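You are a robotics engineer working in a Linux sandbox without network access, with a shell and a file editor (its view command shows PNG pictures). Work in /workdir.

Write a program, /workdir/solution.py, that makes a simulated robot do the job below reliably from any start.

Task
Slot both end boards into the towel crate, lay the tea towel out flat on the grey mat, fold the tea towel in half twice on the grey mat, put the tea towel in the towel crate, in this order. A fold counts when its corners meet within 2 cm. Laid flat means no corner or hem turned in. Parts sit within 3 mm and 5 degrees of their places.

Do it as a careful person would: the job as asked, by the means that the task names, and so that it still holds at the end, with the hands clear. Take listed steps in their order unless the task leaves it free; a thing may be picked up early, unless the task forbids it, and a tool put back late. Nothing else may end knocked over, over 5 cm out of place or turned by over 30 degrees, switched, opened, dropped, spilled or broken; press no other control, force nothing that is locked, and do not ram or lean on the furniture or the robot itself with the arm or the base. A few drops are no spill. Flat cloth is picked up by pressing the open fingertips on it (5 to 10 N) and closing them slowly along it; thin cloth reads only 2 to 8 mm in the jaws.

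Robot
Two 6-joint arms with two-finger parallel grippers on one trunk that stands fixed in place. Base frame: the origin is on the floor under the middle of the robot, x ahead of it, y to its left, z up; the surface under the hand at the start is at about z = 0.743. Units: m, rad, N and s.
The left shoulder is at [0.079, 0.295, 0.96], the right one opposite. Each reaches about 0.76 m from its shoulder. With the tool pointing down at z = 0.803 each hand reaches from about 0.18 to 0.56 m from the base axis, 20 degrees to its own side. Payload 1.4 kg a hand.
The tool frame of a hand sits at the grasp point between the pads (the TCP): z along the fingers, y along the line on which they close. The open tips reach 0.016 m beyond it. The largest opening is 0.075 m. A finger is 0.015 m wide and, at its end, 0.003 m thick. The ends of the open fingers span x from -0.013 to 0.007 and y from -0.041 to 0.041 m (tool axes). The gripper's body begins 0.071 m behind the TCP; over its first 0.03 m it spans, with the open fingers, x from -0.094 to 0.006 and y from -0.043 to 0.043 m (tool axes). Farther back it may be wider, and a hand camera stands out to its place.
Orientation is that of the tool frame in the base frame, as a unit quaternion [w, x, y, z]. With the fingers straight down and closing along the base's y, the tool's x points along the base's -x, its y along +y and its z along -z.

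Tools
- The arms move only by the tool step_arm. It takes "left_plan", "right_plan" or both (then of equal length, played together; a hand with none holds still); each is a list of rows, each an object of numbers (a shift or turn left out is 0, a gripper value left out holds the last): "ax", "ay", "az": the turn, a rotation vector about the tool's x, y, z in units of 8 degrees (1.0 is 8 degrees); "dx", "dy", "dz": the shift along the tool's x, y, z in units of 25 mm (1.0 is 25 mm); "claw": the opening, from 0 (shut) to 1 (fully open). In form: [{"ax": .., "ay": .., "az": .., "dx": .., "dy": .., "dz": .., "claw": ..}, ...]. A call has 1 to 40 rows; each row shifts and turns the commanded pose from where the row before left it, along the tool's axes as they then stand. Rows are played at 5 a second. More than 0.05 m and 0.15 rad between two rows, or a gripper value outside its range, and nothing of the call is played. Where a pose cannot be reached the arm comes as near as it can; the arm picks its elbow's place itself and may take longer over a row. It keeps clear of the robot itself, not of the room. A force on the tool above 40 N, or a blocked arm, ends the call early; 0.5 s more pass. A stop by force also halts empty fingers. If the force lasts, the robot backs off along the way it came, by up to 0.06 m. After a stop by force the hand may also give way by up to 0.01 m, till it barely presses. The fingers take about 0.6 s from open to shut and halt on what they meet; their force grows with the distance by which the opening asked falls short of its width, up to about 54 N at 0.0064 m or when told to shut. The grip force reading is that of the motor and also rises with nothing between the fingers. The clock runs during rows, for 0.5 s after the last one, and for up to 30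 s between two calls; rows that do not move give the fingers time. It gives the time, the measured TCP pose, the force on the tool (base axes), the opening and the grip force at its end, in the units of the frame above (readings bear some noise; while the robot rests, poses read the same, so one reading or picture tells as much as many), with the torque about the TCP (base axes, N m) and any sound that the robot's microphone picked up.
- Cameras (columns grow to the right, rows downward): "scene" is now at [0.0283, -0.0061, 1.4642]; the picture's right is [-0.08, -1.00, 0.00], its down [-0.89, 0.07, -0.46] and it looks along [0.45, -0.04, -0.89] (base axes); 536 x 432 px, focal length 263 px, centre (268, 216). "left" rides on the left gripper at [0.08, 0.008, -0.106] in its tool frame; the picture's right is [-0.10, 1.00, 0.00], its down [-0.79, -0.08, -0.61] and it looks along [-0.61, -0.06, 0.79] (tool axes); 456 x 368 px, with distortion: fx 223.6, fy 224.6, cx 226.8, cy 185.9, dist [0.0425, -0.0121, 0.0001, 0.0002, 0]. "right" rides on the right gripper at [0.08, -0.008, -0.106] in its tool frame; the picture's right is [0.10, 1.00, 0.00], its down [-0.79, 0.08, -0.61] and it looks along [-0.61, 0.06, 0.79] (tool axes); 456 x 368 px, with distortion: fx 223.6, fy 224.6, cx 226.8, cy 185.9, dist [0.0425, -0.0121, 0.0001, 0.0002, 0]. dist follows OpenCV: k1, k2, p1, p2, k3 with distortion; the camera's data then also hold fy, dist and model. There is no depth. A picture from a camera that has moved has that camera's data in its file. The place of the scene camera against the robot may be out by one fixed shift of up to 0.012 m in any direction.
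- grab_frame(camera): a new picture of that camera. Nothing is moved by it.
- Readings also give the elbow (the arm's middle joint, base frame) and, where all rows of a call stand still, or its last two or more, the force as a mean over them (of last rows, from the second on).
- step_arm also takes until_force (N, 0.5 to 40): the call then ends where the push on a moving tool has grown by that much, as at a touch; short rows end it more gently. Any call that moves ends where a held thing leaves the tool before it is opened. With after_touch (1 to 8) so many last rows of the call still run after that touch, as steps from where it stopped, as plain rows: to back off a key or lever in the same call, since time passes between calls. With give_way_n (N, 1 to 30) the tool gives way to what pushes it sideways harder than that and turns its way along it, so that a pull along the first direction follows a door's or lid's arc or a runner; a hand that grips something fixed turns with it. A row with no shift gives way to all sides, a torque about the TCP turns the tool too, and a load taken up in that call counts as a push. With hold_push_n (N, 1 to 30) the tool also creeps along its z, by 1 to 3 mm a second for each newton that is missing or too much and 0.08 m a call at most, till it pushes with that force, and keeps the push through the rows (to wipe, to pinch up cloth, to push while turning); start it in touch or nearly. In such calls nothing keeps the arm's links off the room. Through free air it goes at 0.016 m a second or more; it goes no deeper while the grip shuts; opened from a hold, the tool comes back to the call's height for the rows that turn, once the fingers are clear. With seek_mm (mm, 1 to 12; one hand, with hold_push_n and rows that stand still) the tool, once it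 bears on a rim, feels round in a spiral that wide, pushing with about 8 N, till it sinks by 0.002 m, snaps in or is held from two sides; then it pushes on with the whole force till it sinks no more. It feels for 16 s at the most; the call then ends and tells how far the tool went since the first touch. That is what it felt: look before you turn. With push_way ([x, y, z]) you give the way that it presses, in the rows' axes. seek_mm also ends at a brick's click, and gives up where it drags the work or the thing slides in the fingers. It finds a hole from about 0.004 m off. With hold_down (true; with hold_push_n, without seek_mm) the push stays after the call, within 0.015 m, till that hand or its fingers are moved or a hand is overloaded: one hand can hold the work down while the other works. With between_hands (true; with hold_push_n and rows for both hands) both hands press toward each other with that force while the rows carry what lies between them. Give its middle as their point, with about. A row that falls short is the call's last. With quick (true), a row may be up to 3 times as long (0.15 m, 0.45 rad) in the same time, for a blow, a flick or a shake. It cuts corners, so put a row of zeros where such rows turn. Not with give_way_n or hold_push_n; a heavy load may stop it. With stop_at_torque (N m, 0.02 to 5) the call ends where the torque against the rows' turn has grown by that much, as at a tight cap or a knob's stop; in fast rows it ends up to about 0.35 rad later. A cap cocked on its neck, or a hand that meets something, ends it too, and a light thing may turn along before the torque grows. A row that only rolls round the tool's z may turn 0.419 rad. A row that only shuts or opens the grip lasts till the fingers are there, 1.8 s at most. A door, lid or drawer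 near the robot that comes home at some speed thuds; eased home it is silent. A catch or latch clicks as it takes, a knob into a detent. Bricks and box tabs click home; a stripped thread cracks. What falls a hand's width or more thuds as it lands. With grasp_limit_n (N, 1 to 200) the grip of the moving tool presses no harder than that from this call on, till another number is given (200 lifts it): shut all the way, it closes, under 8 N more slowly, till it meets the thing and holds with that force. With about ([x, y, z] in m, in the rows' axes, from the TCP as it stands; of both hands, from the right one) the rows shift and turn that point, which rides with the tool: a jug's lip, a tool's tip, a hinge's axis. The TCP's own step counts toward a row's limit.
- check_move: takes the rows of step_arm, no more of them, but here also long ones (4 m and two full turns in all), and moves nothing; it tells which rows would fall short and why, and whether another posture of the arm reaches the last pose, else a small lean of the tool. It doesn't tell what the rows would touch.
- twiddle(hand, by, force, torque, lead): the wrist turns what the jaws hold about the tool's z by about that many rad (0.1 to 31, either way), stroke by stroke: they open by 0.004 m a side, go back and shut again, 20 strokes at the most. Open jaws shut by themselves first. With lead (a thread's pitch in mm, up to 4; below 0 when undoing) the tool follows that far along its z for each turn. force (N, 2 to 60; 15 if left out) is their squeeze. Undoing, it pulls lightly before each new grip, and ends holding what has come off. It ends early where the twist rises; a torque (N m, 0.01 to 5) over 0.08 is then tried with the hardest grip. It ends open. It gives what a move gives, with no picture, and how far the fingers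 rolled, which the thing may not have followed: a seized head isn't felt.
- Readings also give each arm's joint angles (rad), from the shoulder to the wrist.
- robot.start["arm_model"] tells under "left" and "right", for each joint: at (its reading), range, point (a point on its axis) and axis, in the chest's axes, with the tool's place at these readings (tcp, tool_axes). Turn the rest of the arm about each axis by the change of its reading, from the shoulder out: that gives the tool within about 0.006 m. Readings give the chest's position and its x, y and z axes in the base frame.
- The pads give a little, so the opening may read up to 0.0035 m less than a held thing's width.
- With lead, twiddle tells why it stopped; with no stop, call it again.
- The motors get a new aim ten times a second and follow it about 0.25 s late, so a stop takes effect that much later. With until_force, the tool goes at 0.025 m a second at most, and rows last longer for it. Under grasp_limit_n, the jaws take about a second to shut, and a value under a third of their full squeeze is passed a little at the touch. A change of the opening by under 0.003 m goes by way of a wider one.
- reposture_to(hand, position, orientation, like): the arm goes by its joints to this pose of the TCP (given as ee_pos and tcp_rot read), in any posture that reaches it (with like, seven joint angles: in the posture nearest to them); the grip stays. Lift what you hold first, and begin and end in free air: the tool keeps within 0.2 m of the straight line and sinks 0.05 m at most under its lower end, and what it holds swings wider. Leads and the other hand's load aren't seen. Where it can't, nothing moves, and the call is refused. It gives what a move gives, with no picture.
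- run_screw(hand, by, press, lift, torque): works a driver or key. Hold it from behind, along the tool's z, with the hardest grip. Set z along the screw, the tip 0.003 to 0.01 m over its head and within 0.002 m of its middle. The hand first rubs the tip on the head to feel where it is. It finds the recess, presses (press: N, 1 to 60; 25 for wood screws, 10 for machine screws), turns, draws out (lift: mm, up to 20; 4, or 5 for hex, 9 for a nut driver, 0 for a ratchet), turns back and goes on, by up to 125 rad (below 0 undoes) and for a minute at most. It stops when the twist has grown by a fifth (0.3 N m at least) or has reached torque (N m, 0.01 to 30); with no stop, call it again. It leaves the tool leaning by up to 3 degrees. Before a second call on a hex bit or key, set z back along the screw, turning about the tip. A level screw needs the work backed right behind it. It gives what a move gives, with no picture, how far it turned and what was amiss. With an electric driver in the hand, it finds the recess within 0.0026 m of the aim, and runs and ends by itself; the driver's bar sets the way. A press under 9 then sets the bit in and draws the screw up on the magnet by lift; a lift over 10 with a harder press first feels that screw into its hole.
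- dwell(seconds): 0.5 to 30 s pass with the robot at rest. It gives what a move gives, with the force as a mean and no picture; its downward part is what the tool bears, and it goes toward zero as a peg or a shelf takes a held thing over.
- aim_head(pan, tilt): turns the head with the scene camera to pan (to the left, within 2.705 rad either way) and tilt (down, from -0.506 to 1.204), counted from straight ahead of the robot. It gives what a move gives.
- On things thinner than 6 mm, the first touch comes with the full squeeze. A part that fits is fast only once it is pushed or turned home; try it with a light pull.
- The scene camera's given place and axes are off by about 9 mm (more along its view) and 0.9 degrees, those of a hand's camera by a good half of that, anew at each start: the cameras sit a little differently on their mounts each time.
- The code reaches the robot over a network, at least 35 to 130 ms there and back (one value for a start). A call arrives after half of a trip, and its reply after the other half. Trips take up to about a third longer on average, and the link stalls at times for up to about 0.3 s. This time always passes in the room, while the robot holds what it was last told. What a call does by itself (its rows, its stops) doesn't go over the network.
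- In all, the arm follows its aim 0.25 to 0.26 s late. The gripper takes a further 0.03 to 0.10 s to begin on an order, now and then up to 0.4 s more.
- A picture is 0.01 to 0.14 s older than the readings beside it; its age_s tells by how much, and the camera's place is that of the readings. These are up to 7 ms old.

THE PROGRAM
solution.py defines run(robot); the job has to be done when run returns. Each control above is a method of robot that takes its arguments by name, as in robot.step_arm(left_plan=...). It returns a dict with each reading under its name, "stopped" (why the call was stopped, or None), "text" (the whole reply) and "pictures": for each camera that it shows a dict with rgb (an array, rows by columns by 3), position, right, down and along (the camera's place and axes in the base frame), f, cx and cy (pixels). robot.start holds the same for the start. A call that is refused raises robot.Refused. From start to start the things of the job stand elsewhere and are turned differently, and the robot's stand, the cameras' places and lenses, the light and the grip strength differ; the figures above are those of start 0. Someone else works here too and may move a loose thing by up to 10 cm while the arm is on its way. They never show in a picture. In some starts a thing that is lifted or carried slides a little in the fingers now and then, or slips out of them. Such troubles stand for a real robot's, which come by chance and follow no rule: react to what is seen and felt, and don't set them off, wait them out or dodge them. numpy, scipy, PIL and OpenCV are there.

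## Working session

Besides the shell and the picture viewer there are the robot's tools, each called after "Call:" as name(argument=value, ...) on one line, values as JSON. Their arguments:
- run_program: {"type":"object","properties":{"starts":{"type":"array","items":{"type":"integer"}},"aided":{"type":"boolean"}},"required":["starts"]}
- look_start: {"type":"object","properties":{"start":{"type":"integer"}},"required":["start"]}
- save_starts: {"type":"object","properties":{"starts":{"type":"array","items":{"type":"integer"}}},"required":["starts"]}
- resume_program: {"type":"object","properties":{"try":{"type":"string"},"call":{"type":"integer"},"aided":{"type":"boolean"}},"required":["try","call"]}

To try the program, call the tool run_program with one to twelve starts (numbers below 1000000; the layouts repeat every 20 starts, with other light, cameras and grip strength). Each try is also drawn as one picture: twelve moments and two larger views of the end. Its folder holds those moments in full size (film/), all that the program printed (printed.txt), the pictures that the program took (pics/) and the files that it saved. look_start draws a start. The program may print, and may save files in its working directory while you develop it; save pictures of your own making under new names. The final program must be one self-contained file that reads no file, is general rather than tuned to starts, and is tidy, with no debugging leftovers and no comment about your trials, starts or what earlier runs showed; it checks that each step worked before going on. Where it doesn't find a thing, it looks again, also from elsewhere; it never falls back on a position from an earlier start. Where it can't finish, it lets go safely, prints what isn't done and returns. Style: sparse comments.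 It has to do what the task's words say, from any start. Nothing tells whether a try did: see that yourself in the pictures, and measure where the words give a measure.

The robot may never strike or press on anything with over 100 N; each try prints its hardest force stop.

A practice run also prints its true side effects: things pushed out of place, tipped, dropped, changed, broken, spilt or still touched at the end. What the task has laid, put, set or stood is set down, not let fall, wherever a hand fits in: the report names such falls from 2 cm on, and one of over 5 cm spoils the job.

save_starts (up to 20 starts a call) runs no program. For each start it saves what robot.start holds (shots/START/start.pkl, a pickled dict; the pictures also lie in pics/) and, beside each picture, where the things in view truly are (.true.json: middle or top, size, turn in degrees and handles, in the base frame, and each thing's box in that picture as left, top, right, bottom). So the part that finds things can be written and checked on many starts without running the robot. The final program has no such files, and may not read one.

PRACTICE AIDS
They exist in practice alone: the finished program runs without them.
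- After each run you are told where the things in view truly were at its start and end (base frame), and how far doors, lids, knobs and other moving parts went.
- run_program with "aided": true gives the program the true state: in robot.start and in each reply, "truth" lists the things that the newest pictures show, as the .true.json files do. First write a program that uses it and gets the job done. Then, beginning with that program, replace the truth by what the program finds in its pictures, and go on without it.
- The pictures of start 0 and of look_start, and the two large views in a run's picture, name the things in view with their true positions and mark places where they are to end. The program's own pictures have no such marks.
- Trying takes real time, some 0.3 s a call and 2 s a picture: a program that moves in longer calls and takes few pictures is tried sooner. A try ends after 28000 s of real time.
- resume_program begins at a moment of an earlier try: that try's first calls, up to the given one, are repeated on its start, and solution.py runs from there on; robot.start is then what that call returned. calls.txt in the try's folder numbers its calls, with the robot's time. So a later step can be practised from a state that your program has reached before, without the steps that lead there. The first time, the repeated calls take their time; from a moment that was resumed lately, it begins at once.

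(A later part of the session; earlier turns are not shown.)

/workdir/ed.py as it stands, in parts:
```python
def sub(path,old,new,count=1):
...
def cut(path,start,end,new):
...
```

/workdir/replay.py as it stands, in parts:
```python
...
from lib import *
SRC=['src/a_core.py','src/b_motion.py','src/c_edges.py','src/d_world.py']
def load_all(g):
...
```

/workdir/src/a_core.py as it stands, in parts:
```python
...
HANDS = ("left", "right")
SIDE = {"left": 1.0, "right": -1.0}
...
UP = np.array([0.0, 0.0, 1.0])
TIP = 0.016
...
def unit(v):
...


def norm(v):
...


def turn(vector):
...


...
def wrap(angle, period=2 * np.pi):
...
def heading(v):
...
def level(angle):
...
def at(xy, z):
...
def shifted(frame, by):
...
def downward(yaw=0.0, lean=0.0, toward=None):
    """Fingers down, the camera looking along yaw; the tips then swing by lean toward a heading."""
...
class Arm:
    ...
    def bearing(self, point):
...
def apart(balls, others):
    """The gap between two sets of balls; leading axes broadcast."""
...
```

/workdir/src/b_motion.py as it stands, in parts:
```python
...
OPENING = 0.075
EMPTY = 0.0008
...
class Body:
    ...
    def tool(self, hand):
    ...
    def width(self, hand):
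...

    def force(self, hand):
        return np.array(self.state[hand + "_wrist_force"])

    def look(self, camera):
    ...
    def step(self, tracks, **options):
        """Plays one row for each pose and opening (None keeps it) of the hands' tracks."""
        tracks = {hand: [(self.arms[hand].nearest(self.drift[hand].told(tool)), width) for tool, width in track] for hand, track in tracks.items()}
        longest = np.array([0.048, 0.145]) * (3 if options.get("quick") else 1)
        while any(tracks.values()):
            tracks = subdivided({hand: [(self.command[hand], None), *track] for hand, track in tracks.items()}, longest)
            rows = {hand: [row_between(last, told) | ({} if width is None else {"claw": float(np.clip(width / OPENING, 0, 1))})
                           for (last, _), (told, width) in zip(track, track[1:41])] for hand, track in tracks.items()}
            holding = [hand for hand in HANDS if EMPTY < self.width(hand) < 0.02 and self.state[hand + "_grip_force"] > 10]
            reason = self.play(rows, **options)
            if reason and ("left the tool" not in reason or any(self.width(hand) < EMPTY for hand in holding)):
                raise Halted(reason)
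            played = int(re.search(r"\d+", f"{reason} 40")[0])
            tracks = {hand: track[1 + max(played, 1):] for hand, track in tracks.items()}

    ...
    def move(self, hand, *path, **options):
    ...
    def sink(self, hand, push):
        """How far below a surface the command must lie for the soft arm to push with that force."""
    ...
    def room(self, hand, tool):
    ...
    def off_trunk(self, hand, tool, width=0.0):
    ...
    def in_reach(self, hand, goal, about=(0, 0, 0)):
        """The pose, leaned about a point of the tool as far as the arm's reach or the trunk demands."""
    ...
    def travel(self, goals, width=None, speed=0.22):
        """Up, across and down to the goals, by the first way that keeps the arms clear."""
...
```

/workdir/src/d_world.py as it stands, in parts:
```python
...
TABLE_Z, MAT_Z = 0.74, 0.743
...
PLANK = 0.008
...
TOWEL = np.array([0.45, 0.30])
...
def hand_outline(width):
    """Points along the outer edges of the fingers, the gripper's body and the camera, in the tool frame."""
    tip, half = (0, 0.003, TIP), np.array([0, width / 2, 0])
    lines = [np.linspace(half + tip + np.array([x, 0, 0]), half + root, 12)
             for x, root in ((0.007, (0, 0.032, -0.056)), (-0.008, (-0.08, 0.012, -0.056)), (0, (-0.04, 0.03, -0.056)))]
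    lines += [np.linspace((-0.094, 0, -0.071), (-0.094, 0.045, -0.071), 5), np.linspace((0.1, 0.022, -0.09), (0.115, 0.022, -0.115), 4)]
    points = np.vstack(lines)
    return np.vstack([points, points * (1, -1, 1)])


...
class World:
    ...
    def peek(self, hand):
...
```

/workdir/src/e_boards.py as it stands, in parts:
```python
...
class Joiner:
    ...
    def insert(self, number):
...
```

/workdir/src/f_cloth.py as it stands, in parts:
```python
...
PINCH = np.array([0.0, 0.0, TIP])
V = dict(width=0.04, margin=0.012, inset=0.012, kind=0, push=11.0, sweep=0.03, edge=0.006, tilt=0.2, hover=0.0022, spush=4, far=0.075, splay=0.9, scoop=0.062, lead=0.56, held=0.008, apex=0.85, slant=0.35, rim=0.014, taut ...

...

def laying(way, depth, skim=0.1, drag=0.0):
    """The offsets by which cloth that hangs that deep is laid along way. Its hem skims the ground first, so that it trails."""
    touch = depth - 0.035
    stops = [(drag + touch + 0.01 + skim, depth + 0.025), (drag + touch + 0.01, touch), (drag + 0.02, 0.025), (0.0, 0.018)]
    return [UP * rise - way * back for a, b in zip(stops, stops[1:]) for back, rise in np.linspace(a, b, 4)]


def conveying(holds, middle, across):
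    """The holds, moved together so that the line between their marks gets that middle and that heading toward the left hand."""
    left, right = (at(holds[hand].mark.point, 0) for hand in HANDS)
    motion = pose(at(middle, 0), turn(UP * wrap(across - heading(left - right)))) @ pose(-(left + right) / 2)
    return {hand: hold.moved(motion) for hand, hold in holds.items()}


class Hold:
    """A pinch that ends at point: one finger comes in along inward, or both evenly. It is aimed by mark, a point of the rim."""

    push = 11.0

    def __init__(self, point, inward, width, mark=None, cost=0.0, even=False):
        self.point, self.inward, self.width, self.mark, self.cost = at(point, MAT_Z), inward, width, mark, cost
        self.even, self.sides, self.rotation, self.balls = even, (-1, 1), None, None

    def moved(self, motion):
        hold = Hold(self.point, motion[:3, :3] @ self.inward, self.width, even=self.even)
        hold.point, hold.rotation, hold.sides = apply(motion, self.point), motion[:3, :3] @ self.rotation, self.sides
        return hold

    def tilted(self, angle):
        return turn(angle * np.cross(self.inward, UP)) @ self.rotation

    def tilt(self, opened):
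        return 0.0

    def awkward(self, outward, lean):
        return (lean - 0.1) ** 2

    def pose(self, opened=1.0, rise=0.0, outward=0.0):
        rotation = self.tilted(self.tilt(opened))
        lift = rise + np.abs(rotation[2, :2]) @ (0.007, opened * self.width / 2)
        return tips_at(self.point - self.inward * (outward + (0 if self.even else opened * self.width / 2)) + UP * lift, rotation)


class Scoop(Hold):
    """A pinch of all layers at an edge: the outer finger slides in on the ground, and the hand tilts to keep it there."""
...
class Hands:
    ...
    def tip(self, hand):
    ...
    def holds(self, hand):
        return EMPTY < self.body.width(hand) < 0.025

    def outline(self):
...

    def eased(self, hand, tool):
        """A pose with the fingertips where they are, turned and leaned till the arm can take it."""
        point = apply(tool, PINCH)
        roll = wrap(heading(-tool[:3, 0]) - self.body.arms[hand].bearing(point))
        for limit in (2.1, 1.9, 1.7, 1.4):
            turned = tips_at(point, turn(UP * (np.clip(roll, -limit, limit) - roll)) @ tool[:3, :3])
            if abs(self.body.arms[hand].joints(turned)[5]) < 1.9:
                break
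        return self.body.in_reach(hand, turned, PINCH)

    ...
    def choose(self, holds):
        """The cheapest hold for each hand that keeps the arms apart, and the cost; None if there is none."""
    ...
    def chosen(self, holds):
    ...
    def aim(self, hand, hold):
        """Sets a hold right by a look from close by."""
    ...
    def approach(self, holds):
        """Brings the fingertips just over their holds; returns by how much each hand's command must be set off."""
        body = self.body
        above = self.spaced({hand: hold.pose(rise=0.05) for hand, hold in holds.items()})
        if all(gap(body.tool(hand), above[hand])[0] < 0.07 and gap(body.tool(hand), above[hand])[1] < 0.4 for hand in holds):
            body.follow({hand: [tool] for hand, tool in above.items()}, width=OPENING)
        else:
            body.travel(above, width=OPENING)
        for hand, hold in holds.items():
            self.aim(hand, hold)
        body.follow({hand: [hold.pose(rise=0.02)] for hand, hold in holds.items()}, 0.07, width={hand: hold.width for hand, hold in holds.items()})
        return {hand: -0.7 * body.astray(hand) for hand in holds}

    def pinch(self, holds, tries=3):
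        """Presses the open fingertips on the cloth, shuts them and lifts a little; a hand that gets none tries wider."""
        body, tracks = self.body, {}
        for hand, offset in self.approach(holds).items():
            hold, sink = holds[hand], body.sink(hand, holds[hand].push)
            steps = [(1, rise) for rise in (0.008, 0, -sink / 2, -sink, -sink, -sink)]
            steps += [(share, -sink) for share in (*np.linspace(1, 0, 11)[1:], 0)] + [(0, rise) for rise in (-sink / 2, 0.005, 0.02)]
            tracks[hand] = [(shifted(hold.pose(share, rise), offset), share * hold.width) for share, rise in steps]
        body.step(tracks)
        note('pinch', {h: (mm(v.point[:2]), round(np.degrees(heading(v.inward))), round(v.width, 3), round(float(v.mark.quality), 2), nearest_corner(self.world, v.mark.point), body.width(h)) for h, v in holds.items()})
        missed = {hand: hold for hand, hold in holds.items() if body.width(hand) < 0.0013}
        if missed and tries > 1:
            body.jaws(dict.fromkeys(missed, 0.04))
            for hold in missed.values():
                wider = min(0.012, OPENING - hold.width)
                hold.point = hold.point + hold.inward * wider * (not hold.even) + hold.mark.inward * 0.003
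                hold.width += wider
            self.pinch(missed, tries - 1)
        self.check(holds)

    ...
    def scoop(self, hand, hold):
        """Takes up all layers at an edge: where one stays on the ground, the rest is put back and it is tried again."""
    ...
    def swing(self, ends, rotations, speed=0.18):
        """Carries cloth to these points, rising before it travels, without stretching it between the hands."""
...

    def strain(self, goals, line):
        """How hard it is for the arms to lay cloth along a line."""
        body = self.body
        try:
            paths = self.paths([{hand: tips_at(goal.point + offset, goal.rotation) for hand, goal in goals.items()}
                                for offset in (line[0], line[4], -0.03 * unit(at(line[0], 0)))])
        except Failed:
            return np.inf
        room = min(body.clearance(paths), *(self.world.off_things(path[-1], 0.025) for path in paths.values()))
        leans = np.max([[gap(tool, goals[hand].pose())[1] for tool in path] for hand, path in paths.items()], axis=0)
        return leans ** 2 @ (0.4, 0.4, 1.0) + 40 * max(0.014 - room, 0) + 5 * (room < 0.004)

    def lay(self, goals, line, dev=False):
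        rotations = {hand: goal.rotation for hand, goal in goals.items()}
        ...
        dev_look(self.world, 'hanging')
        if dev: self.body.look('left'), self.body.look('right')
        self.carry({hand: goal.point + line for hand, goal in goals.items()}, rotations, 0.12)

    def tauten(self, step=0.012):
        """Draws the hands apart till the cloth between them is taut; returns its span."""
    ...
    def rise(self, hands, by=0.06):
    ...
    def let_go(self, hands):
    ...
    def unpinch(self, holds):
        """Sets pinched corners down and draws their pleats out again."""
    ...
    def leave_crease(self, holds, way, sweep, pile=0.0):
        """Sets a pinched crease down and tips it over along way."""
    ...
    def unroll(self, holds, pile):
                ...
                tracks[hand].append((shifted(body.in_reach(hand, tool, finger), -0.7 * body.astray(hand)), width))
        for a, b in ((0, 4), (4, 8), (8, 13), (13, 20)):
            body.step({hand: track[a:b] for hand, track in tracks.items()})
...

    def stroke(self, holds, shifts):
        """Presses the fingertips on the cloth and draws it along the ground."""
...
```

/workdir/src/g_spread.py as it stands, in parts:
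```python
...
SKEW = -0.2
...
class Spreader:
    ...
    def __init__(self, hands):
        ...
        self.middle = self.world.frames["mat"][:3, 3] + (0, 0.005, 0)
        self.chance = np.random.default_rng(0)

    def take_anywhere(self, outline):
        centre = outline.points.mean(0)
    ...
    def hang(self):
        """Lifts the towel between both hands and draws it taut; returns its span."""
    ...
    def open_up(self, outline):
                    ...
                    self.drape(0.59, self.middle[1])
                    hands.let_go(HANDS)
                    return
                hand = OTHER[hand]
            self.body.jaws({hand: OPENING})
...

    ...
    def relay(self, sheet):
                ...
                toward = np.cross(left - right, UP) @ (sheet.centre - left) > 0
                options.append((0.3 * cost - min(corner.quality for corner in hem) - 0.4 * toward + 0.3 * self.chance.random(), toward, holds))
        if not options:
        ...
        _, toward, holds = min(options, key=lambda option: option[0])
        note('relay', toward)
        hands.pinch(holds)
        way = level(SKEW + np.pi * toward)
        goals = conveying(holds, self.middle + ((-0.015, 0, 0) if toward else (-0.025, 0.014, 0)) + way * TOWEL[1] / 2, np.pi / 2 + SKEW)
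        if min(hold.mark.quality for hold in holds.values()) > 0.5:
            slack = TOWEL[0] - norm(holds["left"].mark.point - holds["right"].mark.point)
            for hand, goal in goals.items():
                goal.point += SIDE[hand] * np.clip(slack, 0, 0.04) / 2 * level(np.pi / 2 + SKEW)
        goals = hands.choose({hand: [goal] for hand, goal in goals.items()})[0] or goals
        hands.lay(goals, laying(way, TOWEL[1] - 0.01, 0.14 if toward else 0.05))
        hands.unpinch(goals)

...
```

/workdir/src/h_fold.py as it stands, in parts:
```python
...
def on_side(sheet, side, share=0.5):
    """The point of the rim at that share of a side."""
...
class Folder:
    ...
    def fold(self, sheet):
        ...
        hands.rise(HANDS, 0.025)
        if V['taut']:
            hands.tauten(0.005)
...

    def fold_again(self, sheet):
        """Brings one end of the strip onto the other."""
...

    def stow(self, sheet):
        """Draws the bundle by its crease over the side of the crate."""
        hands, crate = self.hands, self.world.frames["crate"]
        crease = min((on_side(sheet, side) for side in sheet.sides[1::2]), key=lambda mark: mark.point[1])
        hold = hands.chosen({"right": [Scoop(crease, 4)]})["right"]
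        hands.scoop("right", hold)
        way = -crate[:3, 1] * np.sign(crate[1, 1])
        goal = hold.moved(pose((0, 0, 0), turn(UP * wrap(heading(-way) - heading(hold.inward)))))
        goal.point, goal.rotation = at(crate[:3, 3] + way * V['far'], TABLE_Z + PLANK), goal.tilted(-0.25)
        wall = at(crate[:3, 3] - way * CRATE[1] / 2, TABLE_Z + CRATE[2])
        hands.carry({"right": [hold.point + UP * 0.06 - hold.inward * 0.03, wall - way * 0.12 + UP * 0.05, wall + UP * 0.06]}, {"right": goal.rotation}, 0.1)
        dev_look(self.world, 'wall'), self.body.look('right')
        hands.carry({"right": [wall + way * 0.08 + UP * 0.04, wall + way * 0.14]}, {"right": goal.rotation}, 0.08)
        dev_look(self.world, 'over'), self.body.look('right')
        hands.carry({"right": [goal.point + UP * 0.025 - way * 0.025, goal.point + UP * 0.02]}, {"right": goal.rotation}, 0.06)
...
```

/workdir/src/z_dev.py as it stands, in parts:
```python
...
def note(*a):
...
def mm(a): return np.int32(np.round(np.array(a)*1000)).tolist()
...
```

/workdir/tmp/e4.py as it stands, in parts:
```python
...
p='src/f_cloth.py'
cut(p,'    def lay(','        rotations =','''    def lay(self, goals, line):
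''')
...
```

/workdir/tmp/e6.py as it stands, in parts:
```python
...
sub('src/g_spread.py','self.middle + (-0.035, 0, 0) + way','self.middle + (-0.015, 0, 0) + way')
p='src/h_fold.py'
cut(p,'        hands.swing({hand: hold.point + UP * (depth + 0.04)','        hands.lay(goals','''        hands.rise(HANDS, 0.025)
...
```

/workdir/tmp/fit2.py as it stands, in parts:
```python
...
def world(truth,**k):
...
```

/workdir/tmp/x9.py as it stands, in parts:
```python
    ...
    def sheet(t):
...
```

View /workdir/tmp/v.png

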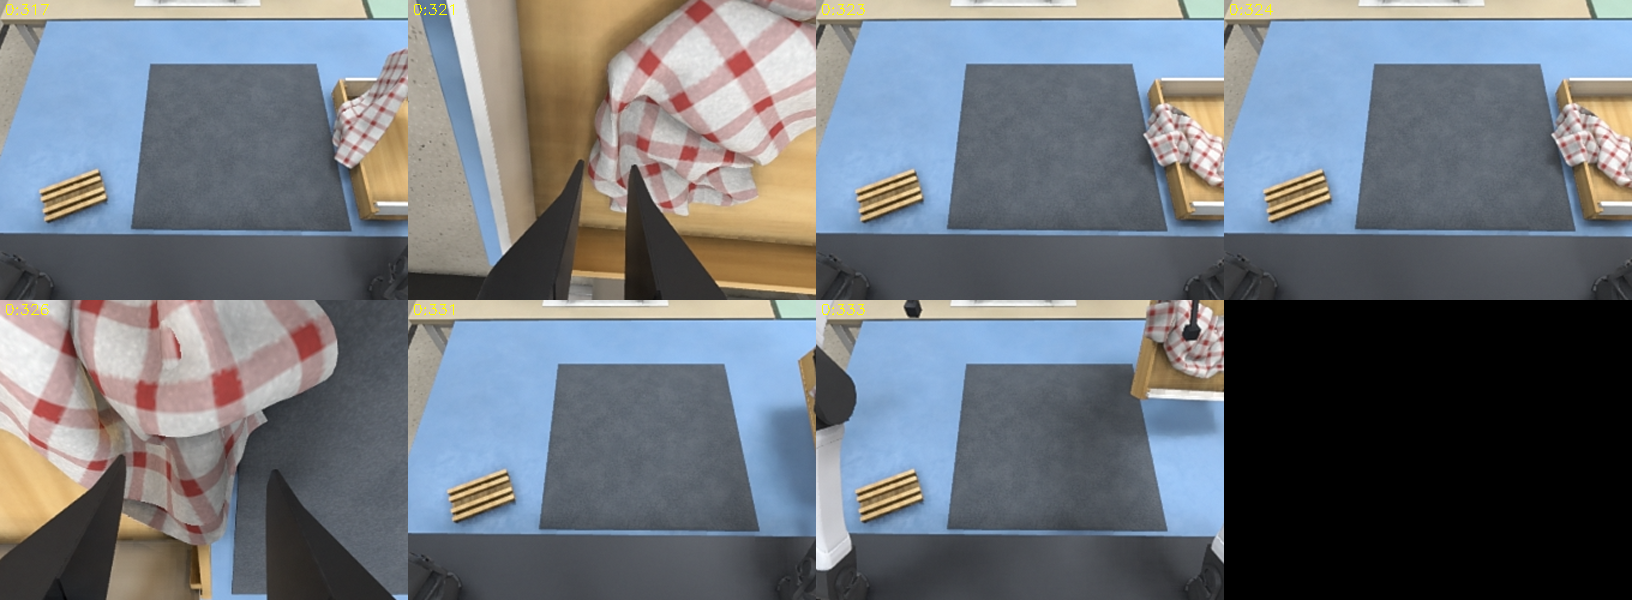

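```bash
cd /workdir && grep -n "off_things\|hand_outline" src/*.py && grep -n TOWEL src/*.py | cut -c1-170 && cat src/e_boards.py
```

```text
src/d_world.py:36:def hand_outline(width):
src/d_world.py:216:    def off_things(self, tool, width):
src/d_world.py:218:        points = apply(tool, hand_outline(width))
src/f_cloth.py:127:            room = min(arm.off_trunk(shifted(told, -UP * 0.015), hold.width), self.world.off_things(option.pose(), hold.width))
src/f_cloth.py:272:        room = min(body.clearance(paths), *(self.world.off_things(path[-1], 0.025) for path in paths.values()))
src/d_world.py:14:TOWEL = np.array([0.45, 0.30])
src/e_outline.py:99:        self.share = outline.area / TOWEL.prod()
src/f_cloth.py:290:            if lag > 0.011 or self.span() > norm(TOWEL):
src/g_spread.py:102:        self.hands.lay(goals, laying(level(np.pi * toward), TOWEL[1] - 0.02, 0.08 if toward else x - 0.51))
src/g_spread.py:124:                if 0.3 < self.hang() < TOWEL[0]:
src/g_spread.py:160:        goals = conveying(holds, self.middle + ((-0.015, 0, 0) if toward else (-0.025, 0.014, 0)) + way * TOWEL[1] / 2, np.pi / 2 + SKEW)
src/g_spread.py:162:            slack = TOWEL[0] - norm(holds["left"].mark.point - holds["right"].mark.point)
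src/g_spread.py:166:        hands.lay(goals, laying(way, TOWEL[1] - 0.01, 0.14 if toward else 0.05))
src/g_spread.py:176:        places = points.mean(0) + np.array([(-1, -1), (1, -1), (1, 1), (-1, 1)]) * (TOWEL / 2 + 0.004) @ [along, across]


# ---------------------------------------------------------------- the end boards

ON_ITS_FACE = turn((np.pi / 2, 0, 0))
HALF_TURN = pose((0, 0, 0), turn(np.pi * UP))
LEAD = BOARD / 2 * (1, 0, -1)
TRAIL = BOARD / 2 * (-1, 0, -1)
SEAT = CRATE[2] - PLANK


def whiteness(rgb):
    return np.maximum(rgb[..., 0] - 2.0 * np.ptp(rgb, axis=-1), 0)


def bright_bars(chart, allowed, width, count):
    """The middles and headings of the clearest white bars of a board's length and that width."""
    side = int(norm(chart.seen.shape))
    white = np.float32(np.minimum(whiteness(chart.rgb), 190) * chart.seen)
    long, wide = int(BOARD[0] / chart.step), int(width / chart.step)
    best, headings = np.zeros(white.shape, np.float32), np.zeros(white.shape)
    for degrees in np.arange(0, 180, 1.5 if wide < 10 else 5):
        warp = cv2.getRotationMatrix2D(np.float32(white.shape[::-1]) / 2, float(degrees), 1)
        warp[:, 2] += (side - np.array(white.shape[::-1])) / 2
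        lines = cv2.blur(cv2.warpAffine(white, warp, (side, side)), (long, 1))
        beside = (np.roll(lines, wide // 2 + 3, 0) + np.roll(lines, -(wide // 2 + 3), 0)) / 2
        score = cv2.erode(lines, np.ones(((wide - 2) * 3 // 4 | 1, 1))) - 0.8 * beside
        score = cv2.warpAffine(score, warp, white.shape[::-1], flags=cv2.WARP_INVERSE_MAP | cv2.INTER_LINEAR) * allowed
        headings[score > best] = np.radians(90 - degrees)
        best = np.maximum(best, score)
    for _ in range(count):
        cell = np.unravel_index(best.argmax(), best.shape)
        if best[cell] < 35:
            return
        middle, way = chart.points[cell], level(headings[cell])
        yield middle, headings[cell]
        offsets = chart.points - middle
        best[(np.abs(offsets @ way) < BOARD[0]) & (np.abs(offsets @ np.cross(UP, way)) < 0.012 + width)] = 0


def upright(frame):
    return abs(frame[2, 2]) > 0.9


def edge_grip(along, lean):
    """A hand on a board's top edge, in the board's frame; its camera is over the leading end."""
    return pose((along, 0, BOARD[2] / 2 - 0.009), downward(np.pi, lean, 0.0))


SLOTTING_GRIP = edge_grip(0.04, np.radians(28))
CARRYING_GRIPS = [edge_grip(along, lean) for along in (0.03, 0.0, -0.03) for lean in (0.15, 0.0, -0.2, 0.35, -0.4)]
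FACE_GRIP = pose((-0.045, TIP - BOARD[1] / 2 - 0.002, 0), ON_ITS_FACE.T @ downward(np.pi))


def in_slot(offsets, depths, roll):
    """A board in a slot's frame; offsets: along, and across at either end; depths: of its two lower corners."""
    along, lead, trail = offsets
    rotation = turn(UP * (lead - trail) / BOARD[0]) @ turn((0, (depths[0] - depths[1]) / BOARD[0], 0)) @ turn((roll, 0, 0))
    return pose((LEAD[0] + along, lead, -depths[0]) - rotation @ LEAD, rotation)


class Joiner:
    """Brings the boards from their rest by way of the mat into the slots of the crate."""

    STANDING = np.array([0.012, 0.008, 0.0002, 0.01, 0.001, 0.04])
    LYING = np.array([0.012, 0.006, 0.012, 0.08, 0.05, 0.05])
    IN_HAND = np.array([0.006, 0.001, 0.0002, 0.003, 0.003, 0.01])
    ROLL = 0.25

    def __init__(self, world):
        self.world, self.body = world, world.body
        self.part = self.hand = self.grip = self.offsets = None

    def likeness(self, view, fit, part):
        """How well a fitted board matches the picture, by its edges and by its colour."""
        frame = fit.frames[part]
        heights = np.full(5, 0.5) if self.world.within("crate", frame[:3, 3], CRATE[:2] / 2) and upright(frame) else np.linspace(-0.1, 0.42, 5)
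        spots = np.array(list(itertools.product(np.linspace(-0.46, 0.46, 16), (0,), heights))) * BOARD
        pixels = view.project(apply(frame, spots))
        rgb = sample(view.smooth, pixels)[sample(view.hidden, pixels, cv2.BORDER_CONSTANT, 1) == 0]
        pale = (np.ptp(rgb, axis=1) < 0.22 * rgb.max(1)) & (rgb.min(1) > 95) & (rgb[:, 0] < 1.12 * rgb[:, 1])
        return fit.share(part) * (pale.sum() / max(len(pale), 20)) ** 2

    def find(self):
        """Looks over the table; returns the boards that show."""
        world = self.world
        self.body.park()
        view = world.overview()
        for part in BOARDS:
            world.frames.pop(part, None)
        world.find_crate(view)
        guesses = [shifted(slot, UP * (BOARD[2] / 2 - SEAT)) for slot in self.slots()]
        for rotation, height, width in ((np.eye(3), BOARD[2], BOARD[1]), (ON_ITS_FACE, BOARD[1], BOARD[2])):
            chart = Chart(view, MAT_Z + height, world.frames["table"][:3, 3], TABLE[::-1], 0.002)
            allowed = world.within("table", view.on_level(chart.pixels, TABLE_Z), TABLE / 2 - 0.025)
            for middle, angle in bright_bars(chart, allowed, width, 5):
                if world.within("crate", middle, CRATE[:2] / 2):
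                    middle = view.on_level(view.project(middle), TABLE_Z + PLANK + height)
                guesses.append(pose(middle - UP * height / 2, turn(angle * UP) @ rotation))
        found = []
        for part in BOARDS:
            fits = []
            for guess in guesses:
                world.frames[part] = guess
                fit = world.refine(view, {part: self.STANDING if upright(guess) else self.LYING}, (3, 2, 1.5))
                if all(norm(apply(inverse(world.frames[other]), fit.frames[part][:3, 3]) / (5, 1, 2)) > 0.03 for other in found):
                    fits.append((self.likeness(view, fit, part), fit.frames[part]))
            note('  fits', [(round(float(a), 2), mm(f[:3, 3])) for a, f in fits if a > .15])
            likeness, world.frames[part] = max(fits, key=lambda option: option[0], default=(0, None))
            if likeness < 0.3:
                del world.frames[part]
                break
            found.append(part)
        return found

    def slots(self):
        """The frames of both slots at the crate's rim, the farther first, with y pointing out of the crate."""
        slots = [self.world.frames["crate"] @ pose((side * SLOT_X, 0, CRATE[2]), turn(-side * np.pi / 2 * UP)) for side in (-1, 1)]
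        return sorted(slots, key=lambda slot: -slot[0, 3])

    def seated(self, part, slot, within=0.008):
        ends = apply(inverse(slot) @ self.world.frames[part], [(side * BOARD[0] / 2, 0, 0) for side in (-1, 1)])
        return upright(self.world.frames[part]) and np.abs(np.abs(ends) - (BOARD[0] / 2, 0, SEAT - BOARD[2] / 2)).max() < within

    def sight(self, hand, loose, reaches):
        """Refits loose parts in a hand's camera, and sets them where they lie as seen from that hand."""
        world = self.world
        view = world.peek(hand)
        fit = world.refine(view, loose, reaches)
        note('  sight', {part: (fit.count(part), round(float(fit.share(part)), 2)) for part in loose}, truth_of('end board'), truth_of('towel crate')[:1])
        for part in loose:
            if fit.count(part) < 15 or fit.share(part) < 0.25:
                raise Failed(f"the {part} is not where it was expected")
        back = self.body.tool(hand) @ world.mount[hand] @ inverse(view.pose)
        world.frames.update({part: back @ fit.frames[part] for part in loose})

    def grip_for(self, hand, place, grips):
        """The roomiest of these grips on a board at that place, whichever way round the board is taken."""
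        body, options = self.body, []
        for flip, spin, grip in itertools.product((0, np.pi), (np.eye(4), HALF_TURN), grips):
            frame = place @ pose((0, 0, 0), turn((flip, 0, 0))) @ spin
            tools = [shifted(frame @ grip, UP * rise) for rise in (0, 0.06)]
            if tools[0][2, 2] < -0.5:
                room = min(min(body.room(hand, tool) - 0.03, 10 * body.off_trunk(hand, tool, 0.016), 0.1) for tool in tools)
                options.append((room * (2 + SIDE[hand] * frame[1, 0]), frame, grip))
        room, frame, grip = max(options, key=lambda option: option[0], default=(-1, None, None))
        return (frame, grip) if room > 0 else None

    def take(self, hand, part, frame, grip):
        self.world.frames[part] = frame
        self.body.travel({hand: shifted(frame @ grip, UP * 0.06)}, width=0.05)
        self.sight(hand, {part: self.STANDING if upright(frame) else self.LYING}, (16, 8, 4, 2))
        self.clasp(hand, part, grip, UP, 0.03 if upright(frame) else OPENING)

    def clasp(self, hand, part, grip, back, width):
        body, frame = self.body, self.world.frames[part]
        goal = shifted(frame @ grip, -body.astray(hand))
        width += np.clip(2 * body.off_trunk(hand, goal, width) - 0.004, -0.015, 0)
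        body.jaws({hand: width})
        body.move(hand, shifted(goal, back * 0.035), speed=0.05)
        body.move(hand, goal, speed=0.05)
        body.step({hand: [(goal, share * width) for share in (0.75, 0.5, 0.3, 0, 0)]})
        note('took', hand, body.width(hand), mm((body.tool(hand) - frame @ grip)[:3, 3]))
        if body.width(hand) < 0.003:
            raise Failed(f"the {hand} hand has missed the {part}")
        self.part, self.hand = part, hand
        self.grip = shifted(grip, ((inverse(frame) @ body.tool(hand)) - grip)[:3, 3] * (1 - np.abs(grip[:3, 1])))

    def held(self):
        if self.body.width(self.hand) < 0.003:
            raise Failed(f"the {self.part} has slipped out of the hand")
        self.world.frames[self.part] = self.body.tool(self.hand) @ inverse(self.grip)
        return self.world.frames[self.part]

    def bring(self, *frames, speed=0.15):
        foot = apply(inverse(self.grip), (LEAD + TRAIL) / 2)
        self.body.move(self.hand, *(self.body.in_reach(self.hand, frame @ self.grip, foot) for frame in frames), speed=speed)
        return self.held()

    def carry(self, goal):
        arm = self.body.arms[self.hand]
        start, end = (pose(at(frame[:3, 3], max(frame[2, 3], 0.862)), frame[:3, :3]) for frame in (self.held(), goal))
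        self.bring(start, speed=0.08)
        between = [arm.forward(joints) @ inverse(self.grip) for joints in np.linspace(arm.joints(start @ self.grip), arm.joints(end @ self.grip), 7)]
        return self.bring(*(pose(at(frame[:3, 3], end[2, 3]), frame[:3, :3]) for frame in between[1:-1]), end, goal)

    def release(self, hand, back=UP):
        body = self.body
        here = body.tool(hand)
        body.step({hand: [(here, None)] + [(here, body.width(hand) + more) for more in (0, 0.0025, 0.0055, 0.0055, 0.013, 0.023)]})
        if hand == self.hand:
            self.hand = None
        body.move(hand, body.in_reach(hand, shifted(here, back * 0.05)), speed=0.08)

    def hand_over(self):
        """Tilts a board that is held across its face, so that the other hand can take it by its edge."""
        giver, taker = self.hand, OTHER[self.hand]
        offered = pose((0.42, 0.0, 0.88), downward(0.0, np.pi / 4, -SIDE[giver] * np.pi / 2))
        frame, grip = self.grip_for(taker, self.carry(offered @ inverse(self.grip)), [edge_grip(0.04, 0.0)]) or (None, None)
        if frame is None:
            raise Failed(f"the {self.part} cannot be handed over")
        self.world.frames[self.part] = frame
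        self.body.travel({taker: shifted(frame @ grip, 0.08 * frame[:3, 2])})
        self.clasp(taker, self.part, grip, frame[:3, 2], 0.04)
        self.release(giver, -offered[:3, 2])
        self.body.park([giver])

    def spot(self):
        """Where a board on the mat is within reach of either hand."""
        return pose(at(self.world.frames["mat"][:3, 3] + (-0.08, 0.08, 0), MAT_Z + BOARD[2] / 2), turn(2.2 * UP))

    def set_down(self):
        body, hand = self.body, self.hand
        lying = pose((0, 0, (BOARD[1] - BOARD[2]) / 2), ON_ITS_FACE) if body.width(hand) > 0.03 else np.eye(4)
        goal = max((self.spot() @ spin @ lying for spin in (np.eye(4), HALF_TURN)), key=lambda frame: body.room(hand, frame @ self.grip))
        self.carry(shifted(goal, UP * 0.015))
        self.bring(shifted(goal, -UP * body.sink(hand, 2)), speed=0.03)
        note('stood', mm((self.held() - goal)[:3, 3]), body.force(hand), truth_of('end board'))
        self.release(hand)

    def ease(self, slot, wanted, depths, roll, steps=1, until=None):
        """Presses the board toward these depths and works it sideways to the wanted offsets, or till a corner has dropped in."""
        for _ in range(steps):
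            ends = apply(inverse(slot) @ self.held(), [LEAD, TRAIL])
            error = np.nan_to_num(np.array(wanted, float) / 1000 - (ends[0, 0] - LEAD[0], *ends[:, 1]))
            if steps > 1 and (np.abs(error).max() < 0.0008 or until is not None and ends[until, 2] < -0.0065):
                break
            self.offsets += error.clip(-0.0025, 0.0025) if steps > 1 else error
            self.bring(slot @ in_slot(self.offsets, np.array(depths) / 1000, roll), speed=0.03)
        ends = apply(inverse(slot) @ self.held(), [LEAD, TRAIL])
        note('  ease', wanted, depths, _, mm(self.offsets), mm([ends[0, 0] - LEAD[0], *ends[:, 1]]), mm(-ends[:, 2]), [t for t in truth_of('end board') if norm(np.array(t[0]) / 1000 - slot[:3, 3]) < .1], truth_of('towel crate')[:1])
        return ends

    def feel_in(self, slot, sweep):
        """Leans the board onto one lower edge and wipes first its leading corner, then the trailing one, into the slots."""
        self.ease(slot, (-3.5, sweep + 1, sweep + 3), (-14, -38), self.ROLL)
        self.ease(slot, (-3.5, sweep + 1, sweep + 3), (-7, -35), self.ROLL)
        self.ease(slot, (-3.5, sweep + 1, sweep + 3), (17, -13), self.ROLL)
        self.ease(slot, (-3.5, -sweep, sweep + 3), (17, -13), self.ROLL, 6, until=0)
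        self.ease(slot, (sweep, None, sweep + 3), (17, -13), self.ROLL, 4)
        self.ease(slot, (None, None, None), (17, 17), self.ROLL)
        self.ease(slot, (None, None, -sweep), (17, 17), self.ROLL, 8, until=1)
        self.offsets[0] -= 0.003
        if self.ease(slot, (None, 0, 0), (30, 30), 0.0)[:, 2].max() > -0.012:
            return False
        home = 1000 * (SEAT + self.body.sink(self.hand, 10))
        self.offsets /= 2
        ends = self.ease(slot, (None, None, None), (home, home), 0.0)
        return ends[:, 2].max() < 0.01 - SEAT and np.abs(ends[:, 1]).max() < 0.009

    def insert(self, number):
        body, hand = self.body, self.hand
        hover = in_slot((0, -0.022, -0.022), (-0.02, -0.02), self.ROLL)
        self.carry(self.slots()[number] @ hover)
        for sweep in (1.5, 2.5, 4):
            self.held()
            self.sight(hand, {self.part: self.IN_HAND, "crate": 0.008 * World.SLIDING}, (12, 6, 3, 2))
            self.grip = inverse(self.world.frames[self.part]) @ body.tool(hand)
            note('  grip', mm(10 * (self.grip - SLOTTING_GRIP)[:3, 3]), np.degrees(turn_vector(self.grip[:3, :3] @ SLOTTING_GRIP[:3, :3].T)), mm(body.astray(hand)))
            slot = self.slots()[number]
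            ends = apply(inverse(slot) @ body.aim(hand) @ inverse(self.grip), [LEAD, TRAIL])
            self.offsets = np.array([ends[0, 0] - LEAD[0], *ends[:, 1]])
            if self.feel_in(slot, sweep):
                return self.release(hand)
            self.bring(slot @ in_slot(self.offsets, (-0.015, -0.015), 0), slot @ hover, speed=0.05)
        raise Failed(f"the {self.part} does not find its slots")

    def advance(self):
        """Does the next thing that is due; True once both boards sit in the crate."""
        parts, slots = self.find(), self.slots()
        free = [number for number, slot in enumerate(slots) if not any(self.seated(part, slot) for part in parts)]
        loose = [part for part in parts if not any(self.seated(part, slot) for slot in slots)]
        note('boards', [mm(self.world.frames[part][:3, 3]) for part in parts], free, truth_of('end board'))
        if not free:
            return True
        if not loose:
            raise Failed("no loose board is to be seen")
        part = min(loose, key=lambda part: self.world.frames[part][1, 3] - self.world.frames[part][0, 3])
        place = self.world.frames[part]
        hold = self.grip_for("right", place, [SLOTTING_GRIP])
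        if hold:
            self.take("right", part, *hold)
            self.insert(free[0])
            return False
        for hand in HANDS:
            grips = [grip for grip in CARRYING_GRIPS if self.grip_for(hand, self.spot(), [grip])]
            hold = self.grip_for(hand, place, grips if upright(place) else [FACE_GRIP])
            if hold:
                self.take(hand, part, *hold)
                if not upright(place):
                    self.hand_over()
                self.set_down()
                return False
        raise Failed(f"the {part} is out of reach")

    def put_down(self):
        if self.hand and self.body.width(self.hand) > 0.003:
            self.body.park([OTHER[self.hand]])
            self.set_down()
        self.hand = None
```

```bash
cd /workdir && cat > tmp/e.py <<'EOF'
from ed import *
P='src/d_world.py'
sub(P,"TOWEL = np.array([0.45, 0.30])","TOWEL = np.array([0.438, 0.308])")
sub(P,"    points = np.vstack(lines)\n","    points = np.vstack([*lines, np.linspace((0, 0, TIP), half + tip, 6)])\n")
P='src/f_cloth.py'
sub(P,"        return EMPTY < self.body.width(hand) < 0.025\n","        return self.body.grips(hand)\n")
sub('src/b_motion.py','''            holding = [hand for hand in HANDS if EMPTY < self.width(hand) < 0.02 and self.state[hand + "_grip_force"] > 10]''','''            holding = [hand for hand in HANDS if self.grips(hand)]''')
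sub('src/b_motion.py','''    def force(self, hand):''','''    def grips(self, hand):
        return self.width(hand) > EMPTY and self.state[hand + "_grip_force"] > 8

    def force(self, hand):''')
cut(P,'def laying(','def conveying','''def laying(way, *stops):
    """The offsets by which hanging cloth is laid along way; a stop is how far back and how high the hands are."""
    return [UP * rise - way * back for a, b in zip(stops, stops[1:]) for back, rise in np.linspace(a, b, 4)]


def skimming(way, depth, skim, drag=0.0, fall=0.05):
    """Laying in which the hem of cloth that hangs that deep skims the ground first, so that it trails."""
    touch = depth - 0.03
    return laying(way, (drag + touch + 0.01 + skim, touch + fall), (drag + touch + 0.01, touch), (drag + 0.02, 0.025), (0.0, 0.018))


''')
cut(P,'    def strain(','    def lay(','')
sub(P,'''    def eased(self, hand, tool):''','''    def inspect(self, points, height=0.19):
        """Pictures from straight above these points."""
        body, tools = self.body, {}
        for hand, point in points.items():
            rotations = [downward(body.arms[hand].bearing(point) + roll, -0.42) for roll in np.linspace(-1.8, 1.8, 13)]
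            options = [pose(at(point, MAT_Z + height) - rotation @ self.world.mount[hand][:3, 3], rotation) for rotation in rotations]
            tools[hand] = max(options, key=lambda tool: min(body.room(hand, tool), 10 * body.off_trunk(hand, tool, OPENING), 0.2) - 0.1 * SIDE[hand] * tool[1, 2])
        body.travel({hand: body.in_reach(hand, tool) for hand, tool in tools.items()}, width=OPENING)
        return {hand: self.world.peek(hand) for hand in points}

    def eased(self, hand, tool):''')
cut(P,'    def stroke(',None,'''    def stroke(self, hand, corner, shift, ground):
        """Draws the uppermost layer at a corner along by shift, with the fingertips resting lightly on it."""
        body = self.body
        ways = [level(heading(corner.inward) + turned) for turned in np.arange(4) * np.pi / 4]
        hold = self.chosen({hand: [Hold(corner.point + 0.04 * corner.inward, way, 0.015, even=True) for way in ways]})[hand]
        hold.point[2] = ground
        offset, low = self.approach({hand: hold})[hand], -body.sink(hand, 2)
        body.step({hand: [(shifted(hold.pose(1, rise), offset), None) for rise in (0.008, 0, low, low)]})
        start, way = self.tip(hand), unit(shift)
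        lead = missing = norm(shift)
        while missing > 0.002 and lead < norm(shift) + 0.03:
            body.move(hand, shifted(hold.pose(1, low), offset + lead * way), speed=0.03)
            missing = norm(shift) - (self.tip(hand) - start) @ way
            lead += max(missing, 0.004)
        here = body.tool(hand)
        note('stroke', mm(shift[:2]), mm(self.tip(hand) - start), mm(lead), body.force(hand))
        body.step({hand: [(pose(here[:3, 3] + UP * rise, hold.rotation), None) for rise in (low, 0.01, 0.025)]})
        self.rise([hand], 0.04)
''')
sub(P,'''        for hand, hold in holds.items():
            self.aim(hand, hold)''','''        for hand, hold in holds.items():
            if hold.mark:
                self.aim(hand, hold)''')
sub(P,"V = dict(width=0.04, margin=0.012,","V = dict(fall=0.05, rskim=0.0, width=0.042, margin=0.008,")
P='src/g_spread.py'
sub(P,"laying(level(np.pi * toward), TOWEL[1] - 0.02, 0.08 if toward else x - 0.51))","skimming(level(np.pi * toward), TOWEL[1] - 0.03, 0.08 if toward else x - 0.51))")
sub(P,"0.3 < self.hang() < TOWEL[0]:","0.3 < self.hang() < TOWEL[0] + 0.012:")
sub(P,"                    hands.let_go(HANDS)\n","                    hands.let_go(HANDS)\n                    self.toward = False\n")
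sub(P,"        self.chance = np.random.default_rng(0)\n","        self.chance = np.random.default_rng(0)\n        self.toward = False\n")
sub(P,"- 0.4 * toward + 0.3 * self.chance.random()","+ 1.2 * (toward == self.toward) + 0.3 * self.chance.random()")
cut(P,"        note('relay', toward)","    def put_down",'''        note('relay', toward)
        hands.pinch(holds)
        hands.rise(HANDS, 0.025)
        self.toward, way, span = toward, level(SKEW + np.pi * toward), hands.tauten(0.006)
        goals = conveying(holds, self.middle + ((-0.015, 0, 0) if toward else (-0.025, 0.014, 0)) + way * 0.15, np.pi / 2 + SKEW, span + V['rtaut'])
        goals = hands.choose({hand: [goal] for hand, goal in goals.items()})[0] or goals
        hands.lay(goals, skimming(way, TOWEL[1] - 0.015, (0.14 if toward else 0.05) + V['rskim'], fall=V['fall']))
        hands.unpinch(goals)

''')
P='src/f_cloth.py'
sub(P,"rskim=0.0,","rskim=0.0, rtaut=0.0,")
cut(P,'def conveying','class Hold','''def conveying(holds, middle, across, span):
    """The holds, moved so that the line between their marks gets that middle and heading, and set that far apart."""
    left, right = (at(holds[hand].mark.point, 0) for hand in HANDS)
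    motion = pose(at(middle, 0), turn(UP * wrap(across - heading(left - right)))) @ pose(-(left + right) / 2)
    slack = span - norm(holds["left"].point - holds["right"].point)
    return {hand: hold.moved(shifted(motion, SIDE[hand] * slack / 2 * level(across))) for hand, hold in holds.items()}


''')
P='src/h_fold.py'
cut(P,"        if V['taut']:","    def fold_again",'''        middle = self.world.frames["mat"][:3, 3] + way * 0.125 + (0, 0.012, 0)
        goals = conveying(holds, middle, heading(way) - np.pi / 2, hands.tauten(0.005) + V['taut'])
        hands.lay(goals, laying(way, (0.3, 0.16), (0.28, 0.145), (0.13, 0.11), (0.03, 0.025), (0.0, 0.018)))
        hands.leave_crease(goals, way, V['sweep'])

''')
cut(P,"    def stow",None,'''    def stow(self, sheet):
        """Hangs the bundle from its crease and draws it over the far board, which brushes its open end back, into the crate."""
        hands, crate = self.hands, self.world.frames["crate"]
        crease = min((on_side(sheet, side) for side in sheet.sides[1::2]), key=lambda mark: mark.point[1])
        hold, depth = hands.chosen({"right": [Scoop(crease, V['layers'])]})["right"], TOWEL[0] / 2 - 0.015
        hands.scoop("right", hold)
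        way = -crate[:3, 0] * np.sign(crate[0, 0])
        goal = Hold((0, 0), -way, hold.width)
        goal.point, goal.rotation = at(crate[:3, 3] + way * 0.105, TABLE_Z + PLANK), downward(heading(way) + np.pi / 2)
        hands.swing({"right": hold.point + UP * (depth + 0.07) + hold.inward * depth / 3}, {"right": hold.rotation}, 0.12)
        hands.swing({"right": at(crate[:3, 3], MAT_Z + depth + 0.11)}, {"right": goal.rotation}, 0.15)
        hands.lay({"right": goal}, laying(way, (0.32, depth + 0.09), (0.31, depth + 0.01), (0.24, depth - 0.01), (0.13, 0.1), (0.02, 0.03), (0, 0.02)))
        hands.leave_crease({"right": goal}, way, 0, 0.004)
''')
sub(P,"        body.look('right')\n","")
P='src/f_cloth.py'
cut(P,"        for a, b in ((0, 4), (4, 8)","    def stroke",'''        body.step(tracks)

''')
sub(P,"    def lay(self, goals, line, dev=False):","    def lay(self, goals, line):")
sub(P,"        if dev: self.body.look('left'), self.body.look('right')\n","")
EOF
python3 -c "import sys;sys.path.insert(0,'.');exec(open('tmp/e.py').read())"; cat tmp/t4.py; cat replay.py; sed -n '/def stow/,$p' tmp/h_fold_B.py | head -20
```

```text
from fake import *
load_all(globals()); note=lambda *a:print('   ',*a) if a[0] in('crease cost','lay cost','smooth','relay') else None
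for run in sys.argv[1:]:
  L,b,w,goto,R=fake_world(globals(),run); t=time.time(); m=w.frames['mat'][:3,3]; print('=====',run,m)
  J=Joiner(w)
  for p,s in zip(BOARDS,J.slots()): w.frames[p]=shifted(s,UP*(BOARD[2]/2-SEAT))
  H=Hands(w); S=Spreader(H); F=Folder(H); H.aim=lambda *a:None; H.tauten=lambda:.38
  fo=lambda c,*a:fake_outline(globals(),w,m[:2]+c,*a)
  def tr(name,f):
    print(name); b.park()
    try: return f()
    except Failed as e: print('   FAILED',e)
  o=H.outline(); Q=[fo((0,.22),(.1,.3),.5),fo((-.02,.02),(.22,.3))]; H.outline=lambda:Q.pop(0); V['shake']=2
  tr('open',lambda:S.open_up(o))
  for V['kind'] in (0,1):
    sh=Sheet(fo((.02,.01),(.3,.45))); tr('relay',lambda:S.relay(sh))
    sh=Sheet(fo((-.015,.005),(.3,.45),SKEW))
    for c in sh.corners: c.quality*=c.point[0]>.4
    tr('away',lambda:S.relay(sh))
  tr('smooth',lambda:S.smooth(Sheet(fo((-.015,.005),(.29,.42),SKEW))))
  sh=Sheet(fo((-.015,.005),(.3,.45),SKEW))
  for name,sides,l1,l2,size,sl in (('A',sh.sides[1::2],.3,.45,(.15,.45),np.array([-.55,-.65])),('B',sh.sides[::2],.45,.3,(.225,.3),np.array([-.8,-.65,-.5,.5,.65,.8]))):
    way,c=tr(name+'1',lambda:F.fold(sh,sides,l1,.014,sl))
    s2=Sheet(fo(c[:2],size,heading(way))); way,c=tr(name+'2',lambda:F.fold(s2,s2.sides[::2],l2,.02,np.linspace(-1.4,1.4,9))) or (way,c)
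    s3=Sheet(fo(c[:2],(l2/2,l1/2),heading(way))); tr('stow',lambda:F.stow(s3,max(s3.sides,key=lambda s:(s[0].point+s[1].point)@way)))
  print(R.rows/5,time.time()-t)
# goto(i) restores the state at picture i of a run and gives its localised view
from lib import *
SRC=['src/a_core.py','src/b_motion.py','src/c_edges.py','src/d_world.py']
def load_all(g):
    load_src(g,*sorted(glob.glob('src/[a-y]_*.py')))
    g['note']=lambda *a:print(*a); g['truth_of']=g['nearest_corner']=g['dev_look']=lambda *n:[]
    g['mm']=lambda a:np.int32(np.round(np.array(a)*1000)).tolist()
class Replay:
    class Refused(Exception): pass
    def __init__(s,L): s.L=L; s.n=0; s.start=L[0][2]
    def grab_frame(s,camera): return s.L[s.n][2]
    def aim_head(s,**k): return s.state
def rebuild(g,run):
    L=getlog(run); R=Replay(L)
    if 'arm_model' not in R.start: R.start['arm_model']=pickle.load(open('shots/0/start.pkl','rb'))['arm_model']
    b=g['Body'](R); w=g['World'](b); b.park=lambda *a:None
    try: C=pickle.load(open(f'runs/{run}/cals.pkl','rb'))
    except FileNotFoundError: C={}
    def goto(i,look=True):
        j=i
        while 'left_ee_pos' not in L[j][2]: j-=1
        R.state=b.state=L[j][2]; R.n=i
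        if C:
            c=C[max([k for k in C if k<=i] or [min(C)])]
            w.frames=dict(c['frames']); w.head=c['head']; w.mount=c['mount']
            for h,(v,d) in c['drift'].items(): D=b.drift[h]; D.values=v; D.doubt=d; D.settled=True; b.command[h]=c['command'][h]
        if L[i][0]!='grab_frame' or not look: return
        cam=L[i][1]['camera']
        return w.overview() if cam=='scene' else w.peek(cam)
    return L,b,w,goto
    def stow(self, sheet, side):
        hands, crate = self.hands, self.world.frames["crate"]
        holds = hands.chosen({"right": [Scoop(middle_of(sheet, side))]})
        hands.scoop("right", holds["right"])
        hold, depth = holds["right"], TOWEL[0] / 2 - 0.02
        way = -crate[:3, 0] * np.sign(crate[0, 0])
        goal = Hold((0, 0), -way, hold.width)
        goal.point, goal.rotation = at(crate[:3, 3] + way * 0.105, TABLE_Z + PLANK), downward(heading(way) + np.pi / 2)
        hands.swing({"right": hold.point + UP * (depth + 0.11) + hold.inward * depth / 3}, {"right": hold.rotation}, 0.12)
        dev_look(self.world, 'lifted')
        hands.swing({"right": at(crate[:3, 3], MAT_Z + depth + 0.11)}, {"right": goal.rotation}, 0.15)
        stops = [(0.32, depth + 0.09), (0.31, depth + 0.02), (0.24, depth), (0.13, 0.1), (0.02, 0.03), (0, 0.02)]
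        line = [UP * rise - way * back for back, rise in stops] if V['over'] else laying(way, depth, 0.04)
        hands.lay({"right": goal}, line)
        hands.leave_crease({"right": goal}, way, 0)
```

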